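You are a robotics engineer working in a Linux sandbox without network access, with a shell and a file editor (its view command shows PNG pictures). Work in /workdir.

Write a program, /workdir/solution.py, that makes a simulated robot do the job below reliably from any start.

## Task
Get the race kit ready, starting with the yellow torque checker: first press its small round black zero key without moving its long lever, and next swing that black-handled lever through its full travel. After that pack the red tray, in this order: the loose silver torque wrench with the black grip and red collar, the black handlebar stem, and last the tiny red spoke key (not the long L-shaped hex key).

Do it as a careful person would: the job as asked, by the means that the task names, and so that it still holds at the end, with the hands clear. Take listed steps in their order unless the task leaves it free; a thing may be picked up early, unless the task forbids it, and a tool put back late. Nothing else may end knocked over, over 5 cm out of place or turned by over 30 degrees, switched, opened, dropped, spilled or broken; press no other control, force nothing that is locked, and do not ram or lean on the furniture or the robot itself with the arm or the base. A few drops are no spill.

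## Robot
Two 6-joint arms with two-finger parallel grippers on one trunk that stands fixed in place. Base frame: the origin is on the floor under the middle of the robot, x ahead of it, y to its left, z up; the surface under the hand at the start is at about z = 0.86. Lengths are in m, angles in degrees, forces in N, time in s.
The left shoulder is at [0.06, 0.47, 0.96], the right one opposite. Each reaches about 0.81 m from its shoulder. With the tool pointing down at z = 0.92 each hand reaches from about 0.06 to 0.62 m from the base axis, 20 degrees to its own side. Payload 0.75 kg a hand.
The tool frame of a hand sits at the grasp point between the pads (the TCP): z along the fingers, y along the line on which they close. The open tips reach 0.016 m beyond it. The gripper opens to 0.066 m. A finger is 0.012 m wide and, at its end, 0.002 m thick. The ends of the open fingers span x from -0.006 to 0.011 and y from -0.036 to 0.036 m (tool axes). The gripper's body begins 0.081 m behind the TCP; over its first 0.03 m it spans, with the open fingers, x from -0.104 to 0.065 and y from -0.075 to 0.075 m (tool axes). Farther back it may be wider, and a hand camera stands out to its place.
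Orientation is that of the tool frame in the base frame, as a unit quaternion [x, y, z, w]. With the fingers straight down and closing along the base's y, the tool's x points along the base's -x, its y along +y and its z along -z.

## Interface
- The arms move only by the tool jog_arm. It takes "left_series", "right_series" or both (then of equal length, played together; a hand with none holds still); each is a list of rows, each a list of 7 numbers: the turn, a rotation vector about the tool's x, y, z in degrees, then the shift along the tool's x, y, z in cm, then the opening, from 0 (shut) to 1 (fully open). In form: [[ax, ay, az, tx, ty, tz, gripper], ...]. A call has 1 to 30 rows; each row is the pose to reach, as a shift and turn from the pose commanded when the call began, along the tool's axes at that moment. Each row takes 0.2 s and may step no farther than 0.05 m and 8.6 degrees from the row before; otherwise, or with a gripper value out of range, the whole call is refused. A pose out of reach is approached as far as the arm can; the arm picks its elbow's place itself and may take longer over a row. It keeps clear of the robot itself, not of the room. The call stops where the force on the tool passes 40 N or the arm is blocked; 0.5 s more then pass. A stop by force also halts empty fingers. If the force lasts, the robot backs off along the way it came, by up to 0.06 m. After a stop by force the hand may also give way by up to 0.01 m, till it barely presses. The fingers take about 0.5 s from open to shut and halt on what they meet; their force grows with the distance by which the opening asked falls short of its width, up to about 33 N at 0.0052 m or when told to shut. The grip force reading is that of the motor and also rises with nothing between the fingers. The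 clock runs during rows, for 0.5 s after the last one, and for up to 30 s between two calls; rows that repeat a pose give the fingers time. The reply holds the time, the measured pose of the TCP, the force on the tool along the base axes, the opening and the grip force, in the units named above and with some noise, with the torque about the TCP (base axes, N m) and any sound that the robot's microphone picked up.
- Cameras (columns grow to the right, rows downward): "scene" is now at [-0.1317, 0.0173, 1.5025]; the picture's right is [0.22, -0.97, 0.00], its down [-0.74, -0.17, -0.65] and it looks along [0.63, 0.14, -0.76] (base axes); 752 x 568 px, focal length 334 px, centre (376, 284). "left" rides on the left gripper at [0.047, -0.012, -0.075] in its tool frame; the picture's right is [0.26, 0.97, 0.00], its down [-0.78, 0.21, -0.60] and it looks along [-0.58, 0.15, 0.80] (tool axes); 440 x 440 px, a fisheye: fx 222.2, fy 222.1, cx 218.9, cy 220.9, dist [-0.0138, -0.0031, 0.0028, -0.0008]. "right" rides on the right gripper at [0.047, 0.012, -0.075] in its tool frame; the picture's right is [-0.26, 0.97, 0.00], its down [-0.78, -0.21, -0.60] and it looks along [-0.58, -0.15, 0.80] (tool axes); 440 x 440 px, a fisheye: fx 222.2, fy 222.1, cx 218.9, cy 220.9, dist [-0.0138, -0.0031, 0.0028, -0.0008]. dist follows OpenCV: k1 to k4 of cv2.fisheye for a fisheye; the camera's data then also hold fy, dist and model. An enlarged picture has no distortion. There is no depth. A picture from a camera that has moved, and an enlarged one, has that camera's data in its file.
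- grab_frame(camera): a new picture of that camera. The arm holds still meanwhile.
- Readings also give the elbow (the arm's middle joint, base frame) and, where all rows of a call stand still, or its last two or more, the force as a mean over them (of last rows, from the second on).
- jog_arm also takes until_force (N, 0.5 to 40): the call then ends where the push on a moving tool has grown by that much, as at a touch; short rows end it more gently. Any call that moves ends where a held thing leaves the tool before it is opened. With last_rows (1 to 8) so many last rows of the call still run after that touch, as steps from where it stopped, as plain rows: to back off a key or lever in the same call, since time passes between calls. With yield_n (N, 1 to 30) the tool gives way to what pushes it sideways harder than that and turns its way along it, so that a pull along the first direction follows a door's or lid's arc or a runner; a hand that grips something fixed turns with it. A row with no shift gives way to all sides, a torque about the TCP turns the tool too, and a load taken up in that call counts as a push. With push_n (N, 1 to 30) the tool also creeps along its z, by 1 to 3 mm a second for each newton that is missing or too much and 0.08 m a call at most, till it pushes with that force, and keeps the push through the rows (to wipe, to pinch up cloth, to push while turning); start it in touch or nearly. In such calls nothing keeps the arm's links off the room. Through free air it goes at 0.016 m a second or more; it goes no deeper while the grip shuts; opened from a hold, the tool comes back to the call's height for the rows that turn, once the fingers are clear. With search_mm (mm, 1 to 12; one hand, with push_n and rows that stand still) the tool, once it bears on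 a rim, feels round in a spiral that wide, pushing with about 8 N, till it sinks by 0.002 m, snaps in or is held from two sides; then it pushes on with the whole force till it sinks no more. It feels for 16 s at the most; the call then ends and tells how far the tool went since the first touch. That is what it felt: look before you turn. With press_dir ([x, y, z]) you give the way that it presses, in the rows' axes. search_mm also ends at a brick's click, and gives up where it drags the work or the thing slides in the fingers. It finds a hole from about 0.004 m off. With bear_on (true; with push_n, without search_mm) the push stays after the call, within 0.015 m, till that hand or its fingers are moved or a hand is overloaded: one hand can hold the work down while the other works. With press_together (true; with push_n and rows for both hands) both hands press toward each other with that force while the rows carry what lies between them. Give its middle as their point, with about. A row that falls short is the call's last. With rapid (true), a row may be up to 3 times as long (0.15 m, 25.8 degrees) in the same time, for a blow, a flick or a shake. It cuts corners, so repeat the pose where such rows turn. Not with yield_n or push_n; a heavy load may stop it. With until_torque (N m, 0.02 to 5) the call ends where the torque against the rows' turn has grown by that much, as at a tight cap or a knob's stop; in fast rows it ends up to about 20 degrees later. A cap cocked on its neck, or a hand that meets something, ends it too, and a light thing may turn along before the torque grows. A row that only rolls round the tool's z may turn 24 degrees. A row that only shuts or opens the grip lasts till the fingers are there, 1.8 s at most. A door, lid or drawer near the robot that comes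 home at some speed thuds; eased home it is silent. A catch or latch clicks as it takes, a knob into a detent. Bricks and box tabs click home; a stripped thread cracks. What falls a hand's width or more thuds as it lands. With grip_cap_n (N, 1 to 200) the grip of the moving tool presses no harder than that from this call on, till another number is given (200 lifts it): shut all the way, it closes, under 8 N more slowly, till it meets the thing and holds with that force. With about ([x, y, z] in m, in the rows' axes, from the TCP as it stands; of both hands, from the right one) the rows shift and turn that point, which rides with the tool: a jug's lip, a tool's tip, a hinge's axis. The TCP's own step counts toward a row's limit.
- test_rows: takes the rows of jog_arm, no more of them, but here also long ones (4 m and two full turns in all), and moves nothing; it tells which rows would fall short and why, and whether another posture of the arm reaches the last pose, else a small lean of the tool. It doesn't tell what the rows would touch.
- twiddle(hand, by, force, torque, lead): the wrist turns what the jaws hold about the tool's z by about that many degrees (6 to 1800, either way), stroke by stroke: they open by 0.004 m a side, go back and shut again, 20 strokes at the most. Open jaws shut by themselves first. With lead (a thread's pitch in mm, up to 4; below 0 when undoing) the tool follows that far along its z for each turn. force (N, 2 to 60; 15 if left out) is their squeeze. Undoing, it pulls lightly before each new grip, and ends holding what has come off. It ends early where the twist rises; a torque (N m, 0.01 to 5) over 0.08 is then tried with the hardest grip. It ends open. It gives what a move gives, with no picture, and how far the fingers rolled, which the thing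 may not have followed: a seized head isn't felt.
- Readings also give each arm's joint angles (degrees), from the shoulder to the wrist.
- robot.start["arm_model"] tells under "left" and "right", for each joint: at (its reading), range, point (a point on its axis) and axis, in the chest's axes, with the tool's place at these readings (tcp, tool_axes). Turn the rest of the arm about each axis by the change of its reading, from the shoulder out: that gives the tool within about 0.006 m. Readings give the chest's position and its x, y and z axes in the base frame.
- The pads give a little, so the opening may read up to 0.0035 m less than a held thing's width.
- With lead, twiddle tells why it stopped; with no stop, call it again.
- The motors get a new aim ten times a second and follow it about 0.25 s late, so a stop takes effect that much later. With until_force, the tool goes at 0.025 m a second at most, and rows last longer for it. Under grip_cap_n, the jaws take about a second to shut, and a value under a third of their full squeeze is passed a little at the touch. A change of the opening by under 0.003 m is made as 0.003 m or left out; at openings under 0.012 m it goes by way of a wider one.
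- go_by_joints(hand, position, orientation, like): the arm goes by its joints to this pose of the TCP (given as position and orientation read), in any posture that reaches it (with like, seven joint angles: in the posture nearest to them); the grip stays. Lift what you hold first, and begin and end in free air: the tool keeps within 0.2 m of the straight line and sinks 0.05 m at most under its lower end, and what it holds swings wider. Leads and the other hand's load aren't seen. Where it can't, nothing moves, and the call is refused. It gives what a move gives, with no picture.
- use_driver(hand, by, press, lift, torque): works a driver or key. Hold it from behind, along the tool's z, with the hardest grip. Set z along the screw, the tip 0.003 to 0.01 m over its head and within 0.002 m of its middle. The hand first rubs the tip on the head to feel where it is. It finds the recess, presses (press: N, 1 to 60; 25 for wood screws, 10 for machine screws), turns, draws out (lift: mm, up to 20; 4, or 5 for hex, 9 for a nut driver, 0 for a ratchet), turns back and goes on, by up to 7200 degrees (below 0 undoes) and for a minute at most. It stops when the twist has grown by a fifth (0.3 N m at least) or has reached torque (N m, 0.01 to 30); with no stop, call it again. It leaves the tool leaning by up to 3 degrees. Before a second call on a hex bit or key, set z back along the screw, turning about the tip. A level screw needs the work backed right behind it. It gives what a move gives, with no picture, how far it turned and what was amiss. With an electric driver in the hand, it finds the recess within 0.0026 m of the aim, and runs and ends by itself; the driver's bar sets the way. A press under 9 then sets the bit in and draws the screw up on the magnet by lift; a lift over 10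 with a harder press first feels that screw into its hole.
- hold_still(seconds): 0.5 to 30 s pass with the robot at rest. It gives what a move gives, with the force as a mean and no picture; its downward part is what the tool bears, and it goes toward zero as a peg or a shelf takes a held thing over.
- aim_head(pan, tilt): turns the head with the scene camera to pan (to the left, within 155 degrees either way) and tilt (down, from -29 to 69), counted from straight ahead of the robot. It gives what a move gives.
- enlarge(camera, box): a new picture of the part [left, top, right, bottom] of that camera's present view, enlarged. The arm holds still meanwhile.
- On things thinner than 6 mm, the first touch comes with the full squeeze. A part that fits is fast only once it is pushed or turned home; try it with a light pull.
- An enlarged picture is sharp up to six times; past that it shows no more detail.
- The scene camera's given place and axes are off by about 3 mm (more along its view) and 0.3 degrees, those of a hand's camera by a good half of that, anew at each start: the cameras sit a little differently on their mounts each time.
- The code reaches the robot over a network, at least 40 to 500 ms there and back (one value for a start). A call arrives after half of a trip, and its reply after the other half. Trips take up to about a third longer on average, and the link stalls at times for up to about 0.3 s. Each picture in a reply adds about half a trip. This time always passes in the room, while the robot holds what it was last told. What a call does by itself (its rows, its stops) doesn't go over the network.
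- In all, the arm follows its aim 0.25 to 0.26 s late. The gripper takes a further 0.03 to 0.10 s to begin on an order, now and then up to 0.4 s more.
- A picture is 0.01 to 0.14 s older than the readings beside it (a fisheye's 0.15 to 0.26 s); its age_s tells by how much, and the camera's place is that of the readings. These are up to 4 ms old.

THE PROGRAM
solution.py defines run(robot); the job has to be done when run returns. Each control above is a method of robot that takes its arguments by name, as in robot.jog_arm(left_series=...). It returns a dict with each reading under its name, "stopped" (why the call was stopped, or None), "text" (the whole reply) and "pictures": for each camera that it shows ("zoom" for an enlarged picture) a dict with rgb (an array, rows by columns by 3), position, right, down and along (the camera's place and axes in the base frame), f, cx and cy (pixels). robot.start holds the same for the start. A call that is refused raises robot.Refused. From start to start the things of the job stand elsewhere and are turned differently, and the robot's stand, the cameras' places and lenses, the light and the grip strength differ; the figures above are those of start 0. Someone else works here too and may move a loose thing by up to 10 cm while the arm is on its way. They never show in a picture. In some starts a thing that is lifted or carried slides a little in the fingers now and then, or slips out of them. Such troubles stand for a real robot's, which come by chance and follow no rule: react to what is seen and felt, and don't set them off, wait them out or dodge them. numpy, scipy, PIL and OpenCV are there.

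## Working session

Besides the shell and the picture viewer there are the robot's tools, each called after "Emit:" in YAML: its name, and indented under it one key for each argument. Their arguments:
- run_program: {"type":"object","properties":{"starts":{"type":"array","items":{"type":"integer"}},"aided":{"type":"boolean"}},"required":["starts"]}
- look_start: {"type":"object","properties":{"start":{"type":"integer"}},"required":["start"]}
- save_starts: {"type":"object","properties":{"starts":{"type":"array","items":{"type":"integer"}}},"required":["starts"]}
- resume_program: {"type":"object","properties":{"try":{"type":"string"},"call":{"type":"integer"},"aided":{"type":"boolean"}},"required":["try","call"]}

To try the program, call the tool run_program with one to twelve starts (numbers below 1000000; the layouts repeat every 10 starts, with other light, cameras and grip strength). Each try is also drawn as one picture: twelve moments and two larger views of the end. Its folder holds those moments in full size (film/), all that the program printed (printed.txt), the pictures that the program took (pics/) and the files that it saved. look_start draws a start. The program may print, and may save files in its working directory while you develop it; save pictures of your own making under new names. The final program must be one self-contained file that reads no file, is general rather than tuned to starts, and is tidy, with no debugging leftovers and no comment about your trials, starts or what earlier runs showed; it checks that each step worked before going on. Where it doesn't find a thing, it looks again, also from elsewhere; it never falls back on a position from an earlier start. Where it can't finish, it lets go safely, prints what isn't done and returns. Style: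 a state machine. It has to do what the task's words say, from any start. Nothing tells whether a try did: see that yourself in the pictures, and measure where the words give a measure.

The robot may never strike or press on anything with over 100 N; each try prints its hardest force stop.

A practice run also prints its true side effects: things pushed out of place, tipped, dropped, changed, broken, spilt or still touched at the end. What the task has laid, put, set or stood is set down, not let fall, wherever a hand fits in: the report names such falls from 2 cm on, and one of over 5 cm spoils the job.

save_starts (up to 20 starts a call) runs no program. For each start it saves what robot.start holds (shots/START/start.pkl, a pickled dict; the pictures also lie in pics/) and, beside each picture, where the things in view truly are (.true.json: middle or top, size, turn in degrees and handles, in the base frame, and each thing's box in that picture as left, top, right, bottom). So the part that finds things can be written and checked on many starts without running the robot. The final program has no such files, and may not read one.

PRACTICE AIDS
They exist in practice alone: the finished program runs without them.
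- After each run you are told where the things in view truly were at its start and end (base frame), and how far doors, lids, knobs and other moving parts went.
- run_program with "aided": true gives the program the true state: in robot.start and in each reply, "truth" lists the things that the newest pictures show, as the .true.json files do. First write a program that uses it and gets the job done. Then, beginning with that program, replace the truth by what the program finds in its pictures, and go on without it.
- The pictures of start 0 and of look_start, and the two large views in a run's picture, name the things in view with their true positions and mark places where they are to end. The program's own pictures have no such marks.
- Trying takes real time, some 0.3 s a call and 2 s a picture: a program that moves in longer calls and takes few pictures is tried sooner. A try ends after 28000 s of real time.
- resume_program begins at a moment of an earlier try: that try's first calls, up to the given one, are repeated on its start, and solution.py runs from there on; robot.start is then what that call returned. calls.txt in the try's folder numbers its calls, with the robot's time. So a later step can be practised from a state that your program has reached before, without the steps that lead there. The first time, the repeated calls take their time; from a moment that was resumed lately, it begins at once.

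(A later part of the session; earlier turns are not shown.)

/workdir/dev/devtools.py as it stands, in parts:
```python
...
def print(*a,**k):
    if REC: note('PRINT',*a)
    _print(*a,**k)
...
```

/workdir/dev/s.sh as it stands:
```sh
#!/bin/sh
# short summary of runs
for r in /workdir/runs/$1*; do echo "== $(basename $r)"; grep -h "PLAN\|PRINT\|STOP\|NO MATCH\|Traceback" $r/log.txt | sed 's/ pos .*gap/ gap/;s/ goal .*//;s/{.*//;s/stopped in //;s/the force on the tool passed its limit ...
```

Emit:
run_program:
  starts: [21,22,33,34,36,37,38,39]
  aided: true

```text
start 21: the program ran to its end; ended at 589 s after 402 calls; force stops 0; side effects: none; picture: runs/011_start21/film.png
truly, at the start (base frame, m): torque checker zero key middle [0.48, -0.078, 0.925], slid to -0.0 (shut 0.0, open 0.004); torque checker lever middle [0.535, -0.168, 0.945], turned to 0.0 degrees (shut 0.0, open 30.0); torque wrench middle [0.327, -0.153, 0.876], turned 102.0 degrees; race tray top [0.36, 0.2, 0.864], turned 0.0 degrees; stem middle [0.535, 0.059, 0.88], turned 0.0 degrees; spoke key middle [0.405, -0.187, 0.866], turned 45.0 degrees; microfibre cloth middle [0.308, -0.043, 0.861], its own corners [[0.235, 0.036, 0.861], [0.231, -0.111, 0.863], [0.378, -0.119, 0.861], [0.382, 0.028, 0.863]], 100% lying open; brake pad middle [0.55, 0.46, 0.862], turned -90.0 degrees; red race tray middle [0.36, 0.2, 0.885], turned 0.0 degrees; hex key middle [0.571, 0.315, 0.869], turned -80.0 degrees; brake pad middle [0.6, 0.51, 0.862], turned -60.0 degrees
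truly, at the end (base frame, m): torque checker zero key middle [0.48, -0.078, 0.925], slid to -0.0 (shut 0.0, open 0.004); torque checker lever middle [0.535, -0.168, 0.945], turned to 0.0 degrees (shut 0.0, open 30.0); torque wrench middle [0.359, 0.248, 0.88], turned -2.0 degrees; race tray top [0.36, 0.201, 0.864], turned 0.0 degrees; stem middle [0.41, 0.184, 0.885], turned -179.0 degrees; spoke key middle [0.405, -0.187, 0.866], turned 45.0 degrees; clamped wheel middle [0.5, -0.76, 1.27], turned to 0.0 degrees (shut 0.0, open 360.0); red race tray middle [0.36, 0.201, 0.885], turned 0.0 degrees; brake pad middle [0.55, 0.46, 0.862], turned -90.0 degrees; hex key middle [0.571, 0.315, 0.869], turned -80.0 degrees
truly, parts that move: torque checker zero key slides from 0 (shut) to 4 (open) mm: -0 at the start, -0 to 4 on the way, -0 at the end; torque checker lever turns from 0 (shut) to 30 (open) degrees: 0 at the start, 0 to 30 on the way, 0 at the end; clamped wheel turns from 0 (shut) to 360 (open) degrees: 0 at the start, 0 to 0 on the way, 0 at the end; chains drawer slides from 0 (shut) to 470 (open) mm: 0 at the start, 0 to 0 on the way, 0 at the end; cassettes drawer slides from 0 (shut) to 470 (open) mm: 0 at the start, 0 to 0 on the way, 0 at the end; thickness gauge plunger slides from 0 (shut) to 45 (open) mm: -0 at the start, -0 to -0 on the way, -0 at the end
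grasp: the torque wrench is not in the fingers
grasp: the torque wrench is not in the fingers
grasp: the torque wrench is not in the fingers
grasp: the torque wrench is not in the fingers
grasp: the torque wrench is not in the fingers
grasp: the torque wrench is not where it was
grasp: the torque wrench is not in the fingers
grasp: the torque wrench is not in the fingers
grasp: the torque wrench is not where it was
grasp: the torque wrench is not in the fingers
Not done: pack the torque wrench; pack the spoke key

start 22: the program ran to its end; ended at 402 s after 312 calls; force stops 0; side effects: none; picture: runs/011_start22/film.png
truly, at the start (base frame, m): torque checker zero key middle [0.53, -0.078, 0.925], slid to -0.0 (shut 0.0, open 0.004); torque checker lever middle [0.585, -0.168, 0.945], turned to 0.0 degrees (shut 0.0, open 30.0); torque wrench middle [0.332, -0.183, 0.876], turned -83.0 degrees; race tray top [0.41, 0.2, 0.864], turned 0.0 degrees; stem middle [0.585, 0.059, 0.88], turned 0.0 degrees; spoke key middle [0.518, -0.169, 0.866], turned -57.0 degrees; microfibre cloth middle [0.358, -0.043, 0.861], its own corners [[0.285, 0.036, 0.861], [0.281, -0.111, 0.863], [0.428, -0.119, 0.861], [0.432, 0.028, 0.863]], 100% lying open; red race tray middle [0.41, 0.2, 0.885], turned 0.0 degrees; brake pad middle [0.6, 0.46, 0.862], turned -90.0 degrees; hex key middle [0.621, 0.315, 0.869], turned -80.0 degrees
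truly, at the end (base frame, m): torque checker zero key middle [0.53, -0.078, 0.925], slid to -0.0 (shut 0.0, open 0.004); torque checker lever middle [0.585, -0.168, 0.945], turned to 0.1 degrees (shut 0.0, open 30.0); torque wrench middle [0.411, 0.248, 0.88], turned -176.0 degrees; race tray top [0.412, 0.202, 0.864], turned 1.0 degrees; stem middle [0.459, 0.186, 0.885], turned 1.0 degrees; spoke key middle [0.334, 0.168, 0.871], turned -149.0 degrees; red race tray middle [0.412, 0.202, 0.885], turned 1.0 degrees
truly, parts that move: torque checker zero key slides from 0 (shut) to 4 (open) mm: -0 at the start, -0 to 4 on the way, -0 at the end; torque checker lever turns from 0 (shut) to 30 (open) degrees: 0 at the start, 0 to 29.9 on the way, 0.1 at the end; clamped wheel turns from 0 (shut) to 360 (open) degrees: 0 at the start, 0 to 0 on the way, 0 at the end; chains drawer slides from 0 (shut) to 470 (open) mm: 0 at the start, 0 to 0 on the way, 0 at the end; cassettes drawer slides from 0 (shut) to 470 (open) mm: 0 at the start, 0 to 0 on the way, 0 at the end; thickness gauge plunger slides from 0 (shut) to 45 (open) mm: -0 at the start, -0 to -0 on the way, -0 at the end; chainrings drawer slides from 0 (shut) to 470 (open) mm: 0 at the start, 0 to 0 on the way, 0 at the end
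The race kit is ready.

start 33: the program ran to its end; ended at 505 s after 327 calls; force stops 0; side effects: none; picture: runs/011_start33/film.png
truly, at the start (base frame, m): torque checker zero key middle [0.48, -0.078, 0.925], slid to -0.0 (shut 0.0, open 0.004); torque checker lever middle [0.535, -0.168, 0.945], turned to 0.0 degrees (shut 0.0, open 30.0); torque wrench middle [0.284, -0.177, 0.876], turned 108.0 degrees; race tray top [0.36, 0.2, 0.864], turned 0.0 degrees; stem middle [0.535, 0.059, 0.88], turned 0.0 degrees; spoke key middle [0.472, -0.147, 0.866], turned -94.0 degrees; microfibre cloth middle [0.308, -0.043, 0.861], its own corners [[0.235, 0.036, 0.861], [0.231, -0.111, 0.864], [0.378, -0.119, 0.861], [0.382, 0.028, 0.863]], 100% lying open; brake pad middle [0.55, 0.46, 0.862], turned -90.0 degrees; red race tray middle [0.36, 0.2, 0.885], turned 0.0 degrees; hex key middle [0.571, 0.315, 0.869], turned -80.0 degrees; brake pad middle [0.6, 0.51, 0.862], turned -60.0 degrees
truly, at the end (base frame, m): torque checker zero key middle [0.48, -0.078, 0.925], slid to -0.0 (shut 0.0, open 0.004); torque checker lever middle [0.535, -0.168, 0.945], turned to 0.0 degrees (shut 0.0, open 30.0); torque wrench middle [0.359, 0.248, 0.88], turned 3.0 degrees; race tray top [0.354, 0.2, 0.864], turned -1.0 degrees; stem middle [0.401, 0.185, 0.885], turned -1.0 degrees; spoke key middle [0.278, 0.153, 0.871], turned -106.0 degrees; red race tray middle [0.354, 0.2, 0.885], turned -1.0 degrees; brake pad middle [0.55, 0.46, 0.862], turned -90.0 degrees; clamped wheel middle [0.5, -0.76, 1.27], turned to 0.0 degrees (shut 0.0, open 360.0); hex key middle [0.571, 0.315, 0.869], turned -80.0 degrees
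truly, parts that move: torque checker zero key slides from 0 (shut) to 4 (open) mm: -0 at the start, -0 to 4 on the way, -0 at the end; torque checker lever turns from 0 (shut) to 30 (open) degrees: 0 at the start, 0 to 29.4 on the way, 0 at the end; clamped wheel turns from 0 (shut) to 360 (open) degrees: 0 at the start, 0 to 0 on the way, 0 at the end; chains drawer slides from 0 (shut) to 470 (open) mm: 0 at the start, 0 to 0 on the way, 0 at the end; scale tare key slides from 0 (shut) to 4 (open) mm: -0 at the start, -0 to -0 on the way, -0 at the end; cassettes drawer slides from 0 (shut) to 470 (open) mm: 0 at the start, 0 to 0 on the way, 0 at the end; thickness gauge plunger slides from 0 (shut) to 45 (open) mm: -0 at the start, -0 to -0 on the way, -0 at the end
solution.py:1672: RuntimeWarning: invalid value encountered in arccos
  note('#%d PLAN'%len(REC.log) if REC else '',item.shape.name,a.hand,'relay' if pl.relay else 'tray','cost %.1f'%pl.cost,'tilt%.0f roll%.0f'%(np.degrees(np.arccos(-t[2,2])),np.degrees(np.arcsin(t[2,1]))),'open %.0f'%(pl.opening*1e3),'spare %.0f/%.0f -> %.0f/%.0f'%tuple(1e3*a.linkage.spare(x) for x in(t,shifted(t,pl.way_out),put,shifted(put,HOVER*UP))),'room %.0f'%(1e3*sp.swept(t,Gripper(pl.opening).outline,pl.way_in)),'goal',(pl.goal[:2,3]*1e3).round(),'%.0f'%np.degrees(heading(pl.goal)),'tcp',(pl.grip[:3,3]*1e3).round())
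grasp: the spoke key is not in the fingers
The race kit is ready.

start 34: the program ran to its end; ended at 402 s after 309 calls; force stops 0; side effects: none; picture: runs/011_start34/film.png
truly, at the start (base frame, m): torque checker zero key middle [0.48, -0.078, 0.925], slid to -0.0 (shut 0.0, open 0.004); torque checker lever middle [0.535, -0.168, 0.945], turned to 0.0 degrees (shut 0.0, open 30.0); torque wrench middle [0.3, -0.241, 0.876], turned 90.0 degrees; race tray top [0.36, 0.2, 0.864], turned 0.0 degrees; stem middle [0.535, 0.059, 0.88], turned 0.0 degrees; spoke key middle [0.4, -0.1, 0.867], turned 0.0 degrees; red race tray middle [0.36, 0.2, 0.885], turned 0.0 degrees; microfibre cloth middle [0.308, -0.043, 0.861], its own corners [[0.235, 0.036, 0.861], [0.231, -0.111, 0.863], [0.378, -0.119, 0.861], [0.382, 0.028, 0.863]], 100% lying open
truly, at the end (base frame, m): torque checker zero key middle [0.48, -0.078, 0.925], slid to -0.0 (shut 0.0, open 0.004); torque checker lever middle [0.535, -0.168, 0.945], turned to 0.0 degrees (shut 0.0, open 30.0); torque wrench middle [0.36, 0.25, 0.88], turned 1.0 degrees; race tray top [0.363, 0.201, 0.864], turned 1.0 degrees; stem middle [0.411, 0.186, 0.885], turned -179.0 degrees; spoke key middle [0.285, 0.184, 0.871], turned 1.0 degrees; red race tray middle [0.363, 0.201, 0.885], turned 1.0 degrees; clamped wheel middle [0.5, -0.76, 1.27], turned to 0.0 degrees (shut 0.0, open 360.0); brake pad middle [0.55, 0.46, 0.862], turned -90.0 degrees; hex key middle [0.571, 0.315, 0.869], turned -80.0 degrees
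truly, parts that move: torque checker zero key slides from 0 (shut) to 4 (open) mm: -0 at the start, -0 to 4 on the way, -0 at the end; torque checker lever turns from 0 (shut) to 30 (open) degrees: 0 at the start, 0 to 29.4 on the way, 0 at the end; clamped wheel turns from 0 (shut) to 360 (open) degrees: 0 at the start, 0 to 0 on the way, 0 at the end; chains drawer slides from 0 (shut) to 470 (open) mm: 0 at the start, 0 to 0 on the way, 0 at the end; scale tare key slides from 0 (shut) to 4 (open) mm: -0 at the start, -0 to -0 on the way, -0 at the end; cassettes drawer slides from 0 (shut) to 470 (open) mm: 0 at the start, 0 to 0 on the way, 0 at the end; thickness gauge plunger slides from 0 (shut) to 45 (open) mm: -0 at the start, -0 to -0 on the way, -0 at the end
The race kit is ready.

start 36: the program ran to its end; ended at 477 s after 294 calls; force stops 0; side effects: none; picture: runs/011_start36/film.png
truly, at the start (base frame, m): torque checker zero key middle [0.48, -0.078, 0.925], slid to -0.0 (shut 0.0, open 0.004); torque checker lever middle [0.535, -0.168, 0.945], turned to 0.0 degrees (shut 0.0, open 30.0); torque wrench middle [0.375, -0.178, 0.875], turned -173.0 degrees; race tray top [0.36, 0.2, 0.864], turned 0.0 degrees; stem middle [0.535, 0.059, 0.88], turned 0.0 degrees; spoke key middle [0.397, 0.005, 0.867], turned -125.0 degrees; red race tray middle [0.36, 0.2, 0.885], turned 0.0 degrees; microfibre cloth middle [0.308, -0.043, 0.861], its own corners [[0.235, 0.036, 0.861], [0.231, -0.111, 0.863], [0.378, -0.119, 0.861], [0.382, 0.028, 0.863]], 100% lying open
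truly, at the end (base frame, m): torque checker zero key middle [0.48, -0.078, 0.925], slid to -0.0 (shut 0.0, open 0.004); torque checker lever middle [0.535, -0.168, 0.945], turned to 0.0 degrees (shut 0.0, open 30.0); torque wrench middle [0.361, 0.25, 0.88], turned -2.0 degrees; race tray top [0.361, 0.202, 0.864], turned 1.0 degrees; stem middle [0.41, 0.185, 0.885], turned -14.0 degrees; spoke key middle [0.298, 0.154, 0.871], turned 0.0 degrees; red race tray middle [0.361, 0.202, 0.885], turned 1.0 degrees; clamped wheel middle [0.5, -0.76, 1.27], turned to 0.0 degrees (shut 0.0, open 360.0); brake pad middle [0.55, 0.46, 0.862], turned -90.0 degrees; hex key middle [0.571, 0.315, 0.869], turned -80.0 degrees
truly, parts that move: torque checker zero key slides from 0 (shut) to 4 (open) mm: -0 at the start, -0 to 4 on the way, -0 at the end; torque checker lever turns from 0 (shut) to 30 (open) degrees: 0 at the start, 0 to 29.3 on the way, 0 at the end; clamped wheel turns from 0 (shut) to 360 (open) degrees: 0 at the start, 0 to 0 on the way, 0 at the end; chains drawer slides from 0 (shut) to 470 (open) mm: 0 at the start, 0 to 0 on the way, 0 at the end; scale tare key slides from 0 (shut) to 4 (open) mm: -0 at the start, -0 to -0 on the way, -0 at the end; cassettes drawer slides from 0 (shut) to 470 (open) mm: 0 at the start, 0 to 0 on the way, 0 at the end; thickness gauge plunger slides from 0 (shut) to 45 (open) mm: -0 at the start, -0 to -0 on the way, -0 at the end
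grasp: the torque wrench is not in the fingers
grasp: the torque wrench is not where it was
The race kit is ready.

start 37: the program ran to its end; ended at 468 s after 348 calls; force stops 1, the hardest at 40 N; side effects: none; picture: runs/011_start37/film.png
truly, at the start (base frame, m): torque checker zero key middle [0.48, -0.078, 0.925], slid to -0.0 (shut 0.0, open 0.004); torque checker lever middle [0.535, -0.168, 0.945], turned to 0.0 degrees (shut 0.0, open 30.0); torque wrench middle [0.39, -0.259, 0.875], turned -176.0 degrees; race tray top [0.36, 0.2, 0.864], turned 0.0 degrees; stem middle [0.535, 0.059, 0.88], turned 0.0 degrees; spoke key middle [0.412, -0.194, 0.866], turned 28.0 degrees; red race tray middle [0.36, 0.2, 0.885], turned 0.0 degrees; microfibre cloth middle [0.308, -0.043, 0.861], its own corners [[0.235, 0.036, 0.861], [0.231, -0.111, 0.863], [0.378, -0.119, 0.861], [0.382, 0.028, 0.863]], 100% lying open
truly, at the end (base frame, m): torque checker zero key middle [0.48, -0.078, 0.925], slid to -0.0 (shut 0.0, open 0.004); torque checker lever middle [0.535, -0.168, 0.945], turned to 0.0 degrees (shut 0.0, open 30.0); torque wrench middle [0.353, 0.256, 0.88], turned 3.0 degrees; race tray top [0.36, 0.2, 0.864], turned 0.0 degrees; stem middle [0.406, 0.198, 0.885], turned 0.0 degrees; spoke key middle [0.3, 0.167, 0.871], turned -149.0 degrees; red race tray middle [0.36, 0.2, 0.885], turned 0.0 degrees; brake pad middle [0.55, 0.46, 0.862], turned -90.0 degrees; clamped wheel middle [0.5, -0.76, 1.27], turned to 0.0 degrees (shut 0.0, open 360.0); hex key middle [0.571, 0.315, 0.869], turned -80.0 degrees; brake pad middle [0.6, 0.51, 0.862], turned -60.0 degrees
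truly, parts that move: torque checker zero key slides from 0 (shut) to 4 (open) mm: -0 at the start, -0 to 4 on the way, -0 at the end; torque checker lever turns from 0 (shut) to 30 (open) degrees: 0 at the start, 0 to 30 on the way, 0 at the end; clamped wheel turns from 0 (shut) to 360 (open) degrees: 0 at the start, 0 to 0 on the way, 0 at the end; chains drawer slides from 0 (shut) to 470 (open) mm: 0 at the start, 0 to 0 on the way, 0 at the end; scale tare key slides from 0 (shut) to 4 (open) mm: -0 at the start, -0 to -0 on the way, -0 at the end; thickness gauge plunger slides from 0 (shut) to 45 (open) mm: -0 at the start, -0 to -0 on the way, -0 at the end; cassettes drawer slides from 0 (shut) to 470 (open) mm: 0 at the start, 0 to 0 on the way, 0 at the end
grasp: the torque wrench is not where it was
The race kit is ready.

start 38: the program ran to its end; ended at 505 s after 322 calls; force stops 2, the hardest at 40 N; side effects: race tray was pushed out of place; picture: runs/011_start38/film.png
truly, at the start (base frame, m): torque checker zero key middle [0.53, -0.128, 0.925], slid to -0.0 (shut 0.0, open 0.004); torque checker lever middle [0.585, -0.218, 0.945], turned to 0.0 degrees (shut 0.0, open 30.0); torque wrench middle [0.342, -0.248, 0.876], turned 100.0 degrees; race tray top [0.382, 0.146, 0.864], turned 92.0 degrees; stem middle [0.595, 0.059, 0.88], turned 120.0 degrees; spoke key middle [0.532, -0.229, 0.866], turned -40.0 degrees; microfibre cloth middle [0.358, -0.093, 0.861], its own corners [[0.285, -0.014, 0.861], [0.281, -0.161, 0.864], [0.428, -0.169, 0.861], [0.432, -0.022, 0.863]], 100% lying open; brake pad middle [0.6, 0.41, 0.862], turned -90.0 degrees; red race tray middle [0.382, 0.146, 0.885], turned 92.0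 degrees
truly, at the end (base frame, m): torque checker zero key middle [0.53, -0.128, 0.925], slid to -0.0 (shut 0.0, open 0.004); torque checker lever middle [0.585, -0.218, 0.945], turned to 0.0 degrees (shut 0.0, open 30.0); torque wrench middle [0.441, 0.274, 0.88], turned 77.0 degrees; race tray top [0.425, 0.278, 0.864], turned 80.0 degrees; stem middle [0.389, 0.334, 0.885], turned -101.0 degrees; spoke key middle [0.367, 0.207, 0.871], turned 5.0 degrees; red race tray middle [0.425, 0.278, 0.885], turned 80.0 degrees
truly, parts that move: torque checker zero key slides from 0 (shut) to 4 (open) mm: -0 at the start, -0 to 4 on the way, -0 at the end; torque checker lever turns from 0 (shut) to 30 (open) degrees: 0 at the start, 0 to 30 on the way, 0 at the end; chains drawer slides from 0 (shut) to 470 (open) mm: 0 at the start, 0 to 0 on the way, 0 at the end; cassettes drawer slides from 0 (shut) to 470 (open) mm: 0 at the start, 0 to 0 on the way, 0 at the end; thickness gauge plunger slides from 0 (shut) to 45 (open) mm: -0 at the start, -0 to -0 on the way, -0 at the end; scale tare key slides from 0 (shut) to 4 (open) mm: -0 at the start, -0 to -0 on the way, -0 at the end; chainrings drawer slides from 0 (shut) to 470 (open) mm: 0 at the start, 0 to 0 on the way, 0 at the end
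grasp: the fingers do not get round the stem
The race kit is ready.

start 39: the program ran to its end; ended at 398 s after 300 calls; force stops 0; side effects: none; picture: runs/011_start39/film.png
truly, at the start (base frame, m): torque checker zero key middle [0.48, -0.078, 0.925], slid to -0.0 (shut 0.0, open 0.004); torque checker lever middle [0.535, -0.168, 0.945], turned to 0.0 degrees (shut 0.0, open 30.0); torque wrench middle [0.375, -0.237, 0.876], turned 105.0 degrees; race tray top [0.347, 0.241, 0.864], turned 4.0 degrees; stem middle [0.526, 0.077, 0.88], turned 176.0 degrees; spoke key middle [0.453, -0.142, 0.866], turned -95.0 degrees; microfibre cloth middle [0.308, -0.043, 0.861], its own corners [[0.235, 0.036, 0.861], [0.231, -0.111, 0.863], [0.378, -0.119, 0.861], [0.382, 0.028, 0.863]], 100% lying open; red race tray middle [0.347, 0.241, 0.885], turned 4.0 degrees
truly, at the end (base frame, m): torque checker zero key middle [0.48, -0.078, 0.925], slid to -0.0 (shut 0.0, open 0.004); torque checker lever middle [0.535, -0.168, 0.945], turned to 0.0 degrees (shut 0.0, open 30.0); torque wrench middle [0.348, 0.288, 0.88], turned -179.0 degrees; race tray top [0.348, 0.24, 0.864], turned 4.0 degrees; stem middle [0.399, 0.227, 0.885], turned -176.0 degrees; spoke key middle [0.272, 0.2, 0.871], turned 94.0 degrees; red race tray middle [0.348, 0.24, 0.885], turned 4.0 degrees; clamped wheel middle [0.5, -0.76, 1.27], turned to 0.0 degrees (shut 0.0, open 360.0); brake pad middle [0.55, 0.46, 0.862], turned -90.0 degrees; hex key middle [0.571, 0.315, 0.869], turned -80.0 degrees
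truly, parts that move: torque checker zero key slides from 0 (shut) to 4 (open) mm: -0 at the start, -0 to 4 on the way, -0 at the end; torque checker lever turns from 0 (shut) to 30 (open) degrees: 0 at the start, 0 to 29.2 on the way, 0 at the end; clamped wheel turns from 0 (shut) to 360 (open) degrees: 0 at the start, 0 to 0 on the way, 0 at the end; chains drawer slides from 0 (shut) to 470 (open) mm: 0 at the start, 0 to 0 on the way, 0 at the end; scale tare key slides from 0 (shut) to 4 (open) mm: -0 at the start, -0 to -0 on the way, -0 at the end; cassettes drawer slides from 0 (shut) to 470 (open) mm: 0 at the start, 0 to 0 on the way, 0 at the end; thickness gauge plunger slides from 0 (shut) to 45 (open) mm: -0 at the start, -0 to -0 on the way, -0 at the end
The race kit is ready.
```

```bash
cd /workdir; sed -i 's/np.arccos(-t\[2,2\])/np.arccos(min(1,-t[2,2]))/' dev/devtools.py
dev/s.sh 011_start21 14; dev/s.sh 011_start3[3678]
```

```text
== 011_start21
#81 PLAN wrench left tray cost 5.2 tilt36 roll2 open 46 spare 54/88 -> 114/96 room 45
#125 PLAN stem left tray cost 11.1 tilt23 roll20 open 57 spare 32/22 -> 112/87 room 7
#171 PLAN wrench left tray cost 2.8 tilt12 roll2 open 46 spare 346/304 -> 251/220 room 13
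#175 look NO MATCH shift [0. 0. 0.] [0. 0. 0.]
#181 look NO MATCH shift [0. 0. 0.] [0. 0. 0.]
PRINT grasp: the wrench is not in the fingers
#195 PLAN wrench left tray cost 3.1 tilt13 roll-4 open 46 spare 339/299 -> 249/218 room 14
#206 look NO MATCH shift [0. 0. 0.] [0. 0. 0.]
PRINT grasp: the wrench is not in the fingers
#222 PLAN wrench left tray cost 5.3 tilt24 roll-4 open 46 spare 380/337 -> 139/116 room 16
#226 look NO MATCH shift [0. 0. 0.] [0. 0. 0.]
#232 look NO MATCH shift [0. 0. 0.] [0. 0. 0.]
PRINT grasp: the wrench is not in the fingers
#246 PLAN wrench left tray cost 5.4 tilt24 roll4 open 46 spare 382/338 -> 136/114 room 16
== 011_start33
#78 PLAN wrench right relay cost 5.4 tiltnan roll0 open 46 spare 215/186 -> 124/100 room 45
#120 PLAN wrench left tray cost 3.0 tilt20 roll0 open 46 spare 82/61 -> 157/132 room 45
#164 PLAN stem left tray cost 10.2 tilt23 roll20 open 57 spare 23/32 -> 154/127 room 8
#213 PLAN spoke key right relay cost 6.0 tilt5 roll5 open 52 spare 78/56 -> 74/52 room 8
#232 t360 grasp/move r n7 gap 0.0 spare 67 STOP row 6 (right hand): the held thing left the tool
PRINT grasp: the spoke key is not in the fingers
#239 PLAN spoke key right relay cost 6.0 tilt5 roll-5 open 52 spare 71/49 -> 74/52 room 8
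#284 PLAN spoke key left tray cost 0.1 tilt0 roll0 open 62 spare 69/47 -> 197/168 room 40
#309 look NO MATCH shift [0. 0. 0.] [0. 0. 0.]
PRINT The race kit is ready.
== 011_start36
#78 PLAN wrench right relay cost 5.5 tilt0 roll0 open 46 spare 158/133 -> 133/109 room 45
#96 t168 grasp/move r n7 gap 0.0 spare 134 STOP row 7 (right hand): the held thing left the tool
PRINT grasp: the wrench is not in the fingers
#103 PLAN wrench right relay cost 5.5 tilt0 roll0 open 46 spare 164/138 -> 130/106 room 45
PRINT grasp: the wrench is not where it was
#116 PLAN wrench right relay cost 5.5 tilt0 roll0 open 46 spare 199/171 -> 133/109 room 39
#157 PLAN wrench left tray cost 2.7 tilt20 roll0 open 46 spare 89/68 -> 154/129 room 45
#203 PLAN stem left tray cost 11.2 tilt23 roll20 open 57 spare 26/35 -> 156/129 room 6
#250 PLAN spoke key left tray cost 4.0 tilt16 roll1 open 62 spare 58/38 -> 135/111 room 7
#275 look NO MATCH shift [0. 0. 0.] [0. 0. 0.]
PRINT The race kit is ready.
== 011_start37
#66 t105 swing_lever/draw r n4 gap 26.0 spare 263 STOP row 4 (right hand):  40 N 
#90 PLAN wrench right relay cost 5.4 tilt0 roll0 open 46 spare 200/172 -> 130/106 room 17
PRINT grasp: the wrench is not where it was
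#109 PLAN wrench right relay cost 6.1 tilt0 roll0 open 46 spare 133/109 -> 133/109 room 16
#157 PLAN wrench left tray cost 2.7 tilt16 roll0 open 46 spare 79/57 -> 265/232 room 45
#211 PLAN stem left tray cost 10.0 tilt21 roll20 open 57 spare 26/30 -> 162/135 room 7
#259 PLAN spoke key right relay cost 3.5 tilt0 roll0 open 62 spare 143/118 -> 80/58 room 30
#305 PLAN spoke key left tray cost 0.0 tilt0 roll0 open 62 spare 78/56 -> 209/179 room 36
PRINT The race kit is ready.
== 011_start38
#80 PLAN wrench right relay cost 10.3 tilt0 roll0 open 46 spare 225/195 -> 134/110 room 45
#124 PLAN wrench left tray cost 7.0 tilt36 roll0 open 46 spare 53/62 -> 205/182 room 16
#143 t230 grasp/move l n7 gap 15.6 spare 55 STOP row 6 (left hand):  40 N 
#145 look NO MATCH shift [0. 0. 0.] [0. 0. 0.]
#147 t235 carry/go l n13 gap 15.3 spare 65 STOP row 4 (left hand):  40 N 
#150 look NO MATCH shift [0. 0. 0.] [0. 0. 0.]
#172 PLAN stem left tray cost 3.9 tilt33 roll8 open 64 spare 36/59 -> 216/191 room 11
PRINT grasp: the fingers do not get round the stem
#186 PLAN stem left tray cost 3.3 tilt21 roll-8 open 64 spare 36/39 -> 211/183 room 11
#231 PLAN spoke key right relay cost 4.4 tilt12 roll0 open 62 spare 85/63 -> 81/59 room 11
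#276 PLAN spoke key left tray cost 0.0 tilt4 roll0 open 62 spare 75/54 -> 179/151 room 45
PRINT The race kit is ready.
```

```bash
cd /workdir && grep "^#1\(2[4-9]\|[345][0-9]\) " runs/011_start38/log.txt | sed 's/{.*//' | cut -c1-210 | sed -n '1,4p;15,50p'; grep "^#171 \|^#125 .*wrench" runs/011_start21/log.txt | cut -c1-200
```

```text
#124 find checker [589.4 -87.3 860.] yaw 0.0 tilt 0.0 q0.75 v1.00 
#124 find red tray [385.2 150.7 860.] yaw 91.8 tilt 0.0 q0.99 v1.00 truth err [3.2 4.7 0.] yaw 92.0 tilt 0
#124 find wrench [372.7 -134.5 860.] yaw 119.0 tilt 0.0 q0.84 v1.00 truth err [3.7 2.5 -3.5] yaw 120.0 tilt 1
#124 fit wrench [371.3 -133.8 860.9] yaw 119.5 tilt 0.0 q0.84 v1.00 moved [-1.4 0.7 0.] [0. 0. 0.5] truth err [2.3 3.2 -2.6] yaw 120.0 tilt 1
#129 t213 grasp/descend/move l n2 pos [342.5 -80.9 951.2] err [1.6 1. 2.6] lag [-3. 3.1 -5.] F [-8.3 14.1 0.5] gap 45.9 spare 80 
#130 t214 grasp/descend/move l n1 pos [342. -86.1 939.6] err [-1.5 0.4 -1.7] lag [-1. 5.2 -6.8] F [-10.4 20.1 -1.4] gap 45.9 spare 77 
#131 t215 grasp/descend/move l n2 pos [349.8 -94.2 930.6] err [2.2 -0.4 1.] lag [-2.3 2.8 -6.2] F [-11.2 21.9 -1.6] gap 45.9 spare 70 
#132 t216 grasp/descend/move l n1 pos [348.2 -98.4 922.5] err [-2.1 0.3 0.5] lag [-0.7 4.9 -5.9] F [-9.6 18.7 -0.2] gap 45.9 spare 70 
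#134 look matched shift [-0.2 -0.3 0.1] [-0. 0. 0.]
#134 fit wrench [371.3 -135.8 860.9] yaw 119.5 tilt 0.0 q0.78 v0.90 moved [0. -2. 0.] [0. 0. 0.] truth err [2.3 1.2 -2.6] yaw 120.0 tilt 1
#135 t220 grasp/descend/move l n2 pos [355.8 -103.4 912.1] err [2.3 0.9 -0.8] lag [-1.7 3.4 -6.8] F [-12.5 23.1 -1.1] gap 45.9 spare 65 
#136 t221 grasp/descend/move l n2 pos [356. -112.9 901.5] err [-1.3 -1.7 -0.6] lag [0.7 3.4 -7.6] F [-12.1 23.1 -0.9] gap 45.9 spare 58 
#137 t222 grasp/descend/move l n2 pos [362. -115.9 891.6] err [0.9 1.9 0.1] lag [-2.1 3.2 -7.7] F [-13.1 23.2 0.1] gap 45.9 spare 53 
#138 t223 grasp/descend/move l n1 pos [361.6 -120. 889.9] err [-0.6 -0.3 1.3] lag [1.1 4.8 -6.7] F [-11.8 25.1 -1.] gap 45.9 spare 51 
#139 t224 grasp/descend/move l n1 pos [364.3 -120.9 886.6] err [1.5 -0.1 -0.2] lag [-1.1 2.8 -7.] F [-13.5 25.2 -0.8] gap 45.9 spare 49 
#140 t225 grasp/descend/move l n1 pos [363.7 -122.6 884.2] err [0. -0.4 -0.3] lag [2.3 4.1 -7.4] F [-13.3 26.6 -1.4] gap 45.9 spare 48 
#141 t226 grasp/ease l n1 pos [363.9 -122.5 884.5] lag [-1.6 2.8 -14.4] F [-3.5 3.9 0.3] gap 45.9 spare 48 
#142 t228 grasp/grip l n4 pos [364.8 -123.2 885.5] lag [-0.6 2.1 -13.5] F [4.3 -10. 2.8] gap 15.3 spare 48 
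#143 t230 grasp/move l n7 pos [356.3 -107.4 887.9] err [6.1 -8.9 -71.6] lag [7.4 -6.3 -91.9] F [0.4 -1.6 0.] gap 15.6 spare 55 STOP stopped in row 6 (left hand): the force on the tool passed its limit at 40 N (
#145 look NO MATCH shift [0. 0. 0.] [0. 0. 0.]
#146 fit red tray [385.9 152.4 860.] yaw 91.4 tilt 0.0 q0.96 v0.37 moved [0.6 1.7 0.] [0. 0. -0.4] truth err [3.9 4.4 0.] yaw 92.0 tilt 0
#146 fit wrench [362. -117.8 865.9] yaw 119.5 tilt 2.1 q0.72 v0.61 moved [-0.7 1.2 3.2] [-0.8 -0.5 0.] truth err [1.3 2.8 0.4] yaw 120.0 tilt 1
#146 goal (array([401., 151.]), '89') held [2.3 0. 24.8] true in hand [-6.1 -2.5 15.9]
#147 t235 carry/go l n13 pos [335.9 -80.5 892.8] err [-65.6 -244.1 -67.8] lag [-63.2 -241.5 -68.8] F [-10.8 20.9 -3.9] gap 15.3 spare 65 STOP stopped in row 4 (left hand): the force on the tool passed its limit
#148 t240 carry/go l n21 pos [399.4 161.6 942.2] err [-2.1 -1.9 -18.4] lag [-0.9 -4.1 -13.8] F [18.1 -10.7 -5.5] gap 15.3 spare 185 
#150 look NO MATCH shift [0. 0. 0.] [0. 0. 0.]
#151 fit red tray [428.3 284.7 860.] yaw 79.8 tilt 0.0 q0.98 v0.66 moved [43. 134. 0.] [0. 0. -12.1] truth err [4.3 4.7 0.] yaw 80.0 tilt 0
#151 fit wrench [398.5 148. 923.2] yaw 88.9 tilt 9.6 q0.67 v0.68 moved [0. -1.2 2.5] [-9. 0.2 0.1] truth err [2.7 4.1 1.6] yaw 89.0 tilt 11
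#151 goal (array([444., 282.]), '77') held [-0.1 0. 23.5] true in hand [-8. -2.6 16.]
#152 t246 carry/go l n7 pos [447.1 291.3 963.6] err [0.7 -0.7 3.5] lag [-0. -4.3 4.5] F [1.1 -1.4 1.1] gap 15.3 spare 154 
#154 look matched shift [-0. -0.3 0.4] [-0. -0.1 -0.1]
#155 fit red tray [428.3 285.5 860.] yaw 79.6 tilt 0.0 q0.98 v0.83 moved [0. 0.9 0.] [0. 0. -0.2] truth err [4.3 5.5 0.] yaw 80.0 tilt 0
#155 fit wrench [445.1 281.6 941.9] yaw 77.3 tilt 1.8 q0.66 v0.64 moved [0.1 0.5 -0.3] [-0.6 0.1 -0.] truth err [4. 5. 1.4] yaw 77.0 tilt 3
#155 goal (array([444., 282.]), '77') held [0.5 -0. 23.5] true in hand [-9.3 -2.8 16.]
#156 t250 set_down/descend/move l n1 pos [444.2 290.8 953.2] err [-2. -0.4 0.1] lag [-0.8 -1.8 3.8] F [-0.5 0.9 0.8] gap 15.3 spare 154 
#157 t251 set_down/descend/move l n1 pos [447.7 290.5 944.5] err [1.5 -0.7 1.2] lag [0.2 -3.7 4.9] F [2.5 -0.2 3.6] gap 15.3 spare 156 
#158 t252 set_down/descend/move l n1 pos [445.2 291.6 933.9] err [-1.1 0.4 -0.6] lag [-1.1 -4.3 4.3] F [4. -1.6 3.2] gap 15.3 spare 161 
#159 t253 set_down/descend/move l n1 pos [446.4 290.7 924.3] err [0.2 -0.5 0.4] lag [-0.7 -4.8 4.7] F [3.3 -0.8 3.6] gap 15.3 spare 164 
#125 find wrench [362.9 251.1 860.] yaw -2.4 tilt 0.0 q0.69 v0.96 truth err [3.9 3.1 -7.5] yaw -2.0 tilt 0
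#125 fit wrench [359.8 249.2 864.] yaw -2.4 tilt 0.0 q0.69 v0.96 moved [-3.1 -1.9 0.] [0. 0. 0.] truth err [0.8 1.2 -3.5] yaw -2.0 tilt 0
#171 find checker [534.8 -39.5 860.] yaw -0.6 tilt 0.0 q0.88 v1.00 
#171 find red tray [358.8 201.6 860.] yaw 0.1 tilt 0.0 q0.82 v1.00 truth err [-1.2 0.6 0.] yaw 0.0 tilt 0
#171 find wrench [192.1 259.1 860.] yaw 177.2 tilt 0.0 q0.69 v0.49 truth err [-166.9 11.1 -7.5] yaw -2.0 tilt 0
#171 fit wrench [190.6 257.6 862.] yaw 177.7 tilt 0.0 q0.67 v0.49 moved [-1.5 -1.5 0.] [0. 0. 0.5] truth err [-168.4 9.6 -5.5] yaw -2.0 tilt 0
#171 find stem [413.9 186.8 860.] yaw -177.9 tilt 0.0 q0.77 v0.99 truth err [5.1 2.9 -5.] yaw -179.0 tilt 0
#171 fit stem [410.7 185.6 864.] yaw -177.9 tilt 0.0 q0.76 v1.00 moved [-3.2 -1.2 0.] [0. 0. 0.] truth err [1.9 1.7 -1.] yaw -179.0 tilt 0
#171 find spoke key [402.1 -185.5 860.] yaw 0.0 tilt 0.0 q0.98 v1.00 truth err [-3. 1.5 0.] yaw 45.0 tilt 0
#171 fit spoke key [402.4 -185.5 860.] yaw 0.0 tilt 0.0 q0.98 v1.00 moved [0.4 0. 0.] [0. 0. 0.] truth err [-2.6 1.5 0.] yaw 45.0 tilt 0
#171 slit spoke key [401.5 -185. 860.] yaw 42.0 tilt 0.0 q0.90 v1.00 truth err [-3.5 2. 0.] yaw 45.0 tilt 0
#171 PLAN wrench left tray cost 2.8 tilt12 roll2 open 46 spare 346/304 -> 251/220 room 13 goal [359. 258.] -177 tcp [10. 0. 20.]
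```

View /workdir/runs/011_start38/film.png

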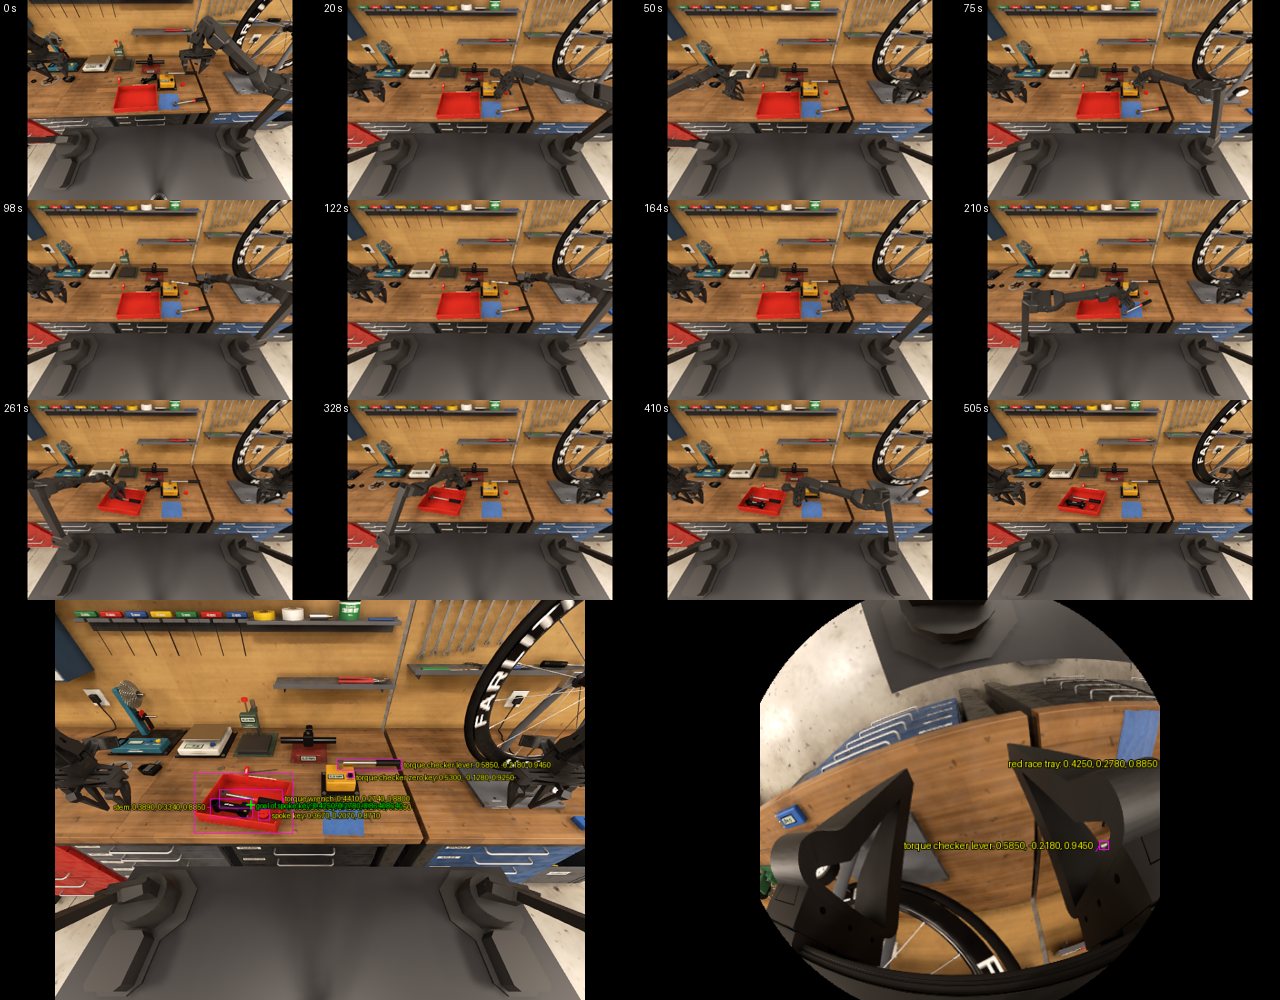

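```bash
cd /workdir && cat > dev/f2.py <<'E'
import re,glob,numpy as np
D={}
for f in glob.glob('/workdir/runs/011*/log.txt')+glob.glob('/workdir/runs/009_start2[05]/log.txt'):
    item=None
    for l in open(f):
        if 'PLAN' in l: item=l.split('PLAN ')[1].split()[0]
        m=re.match(r'#\d+ t\d+ (\S+) ([lr]) n(\d+) pos \[(.*?)\] err \[(.*?)\] lag \[(.*?)\] F \[(.*?)\] gap (\S+) spare (\S+)',l)
        if not m or 'STOP' in l: continue
        w=m[1]; p,e,g,F=(np.array(m[k].split(),float) for k in(4,5,6,7)); r=np.hypot(p[0]-60,p[1]-(470 if m[2]=='l' else -470))/1e3
        k=None
        if w=='grasp/descend/move' and p[2]>905: k=('down','none')
        if w=='set_down/descend/move' and p[2]>905: k=('down',item)
        if w=='grasp/move': k=('up',item)
        if w=='set_down/let_go': k=('up','none')
        if w=='carry/go': k=('carry',item)
        if k: D.setdefault(k,[]).append((r,g[2],F[2],e[2]))
for k in sorted(D):
    a=np.array(D[k]); print(k,*['r%.2f:lag%.0f F%.0f e%.0f(%d)'%(*np.median(a[s],0),s.sum()) for lo in(.25,.35,.45,.55,.62) if (s:=(a[:,0]>=lo)&(a[:,0]<lo+(.1 if lo!=.55 else .07))).any()],sep='  ')
E
python3 dev/f2.py
```

```text
('carry', 'spoke')  r0.34:lag-5 F-1 e1(1)  r0.39:lag-7 F1 e0(7)  r0.52:lag4 F-4 e4(4)  r0.55:lag3 F1 e7(2)  r0.65:lag-1 F-4 e4(1)
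('carry', 'stem')  r0.34:lag-8 F0 e6(1)  r0.43:lag-12 F0 e3(5)  r0.47:lag-13 F-0 e2(4)
('carry', 'wrench')  r0.34:lag-7 F-4 e8(1)  r0.38:lag-10 F-3 e4(14)  r0.46:lag-2 F-8 e2(9)
('down', 'none')  r0.34:lag6 F6 e0(5)  r0.40:lag6 F6 e0(56)  r0.52:lag6 F6 e0(84)  r0.60:lag1 F1 e0(96)  r0.63:lag-3 F-1 e0(41)
('down', 'spoke')  r0.34:lag7 F6 e-0(5)  r0.39:lag7 F6 e0(36)  r0.52:lag8 F6 e-0(22)  r0.56:lag5 F6 e0(10)  r0.65:lag4 F5 e0(5)
('down', 'stem')  r0.34:lag3 F6 e0(6)  r0.44:lag4 F5 e0(34)  r0.47:lag2 F5 e0(20)
('down', 'wrench')  r0.34:lag4 F3 e0(6)  r0.38:lag2 F3 e0(65)  r0.46:lag3 F2 e0(39)
('up', 'none')  r0.34:lag-9 F-9 e2(4)  r0.40:lag-13 F-9 e1(22)  r0.48:lag-17 F-9 e0(16)  r0.55:lag-24 F-8 e-7(1)  r0.64:lag-26 F-9 e-6(1)
('up', 'spoke')  r0.45:lag-15 F-10 e-3(1)  r0.52:lag-19 F-9 e-5(11)  r0.57:lag-23 F-9 e-8(2)  r0.63:lag-22 F-8 e-2(1)
('up', 'stem')  r0.61:lag-26 F-1 e-12(7)  r0.64:lag-36 F-9 e-14(3)
('up', 'wrench')  r0.34:lag-12 F-14 e-3(1)  r0.39:lag-16 F-14 e-7(7)  r0.55:lag-31 F-14 e-17(3)  r0.58:lag-35 F-13 e-16(7)
```

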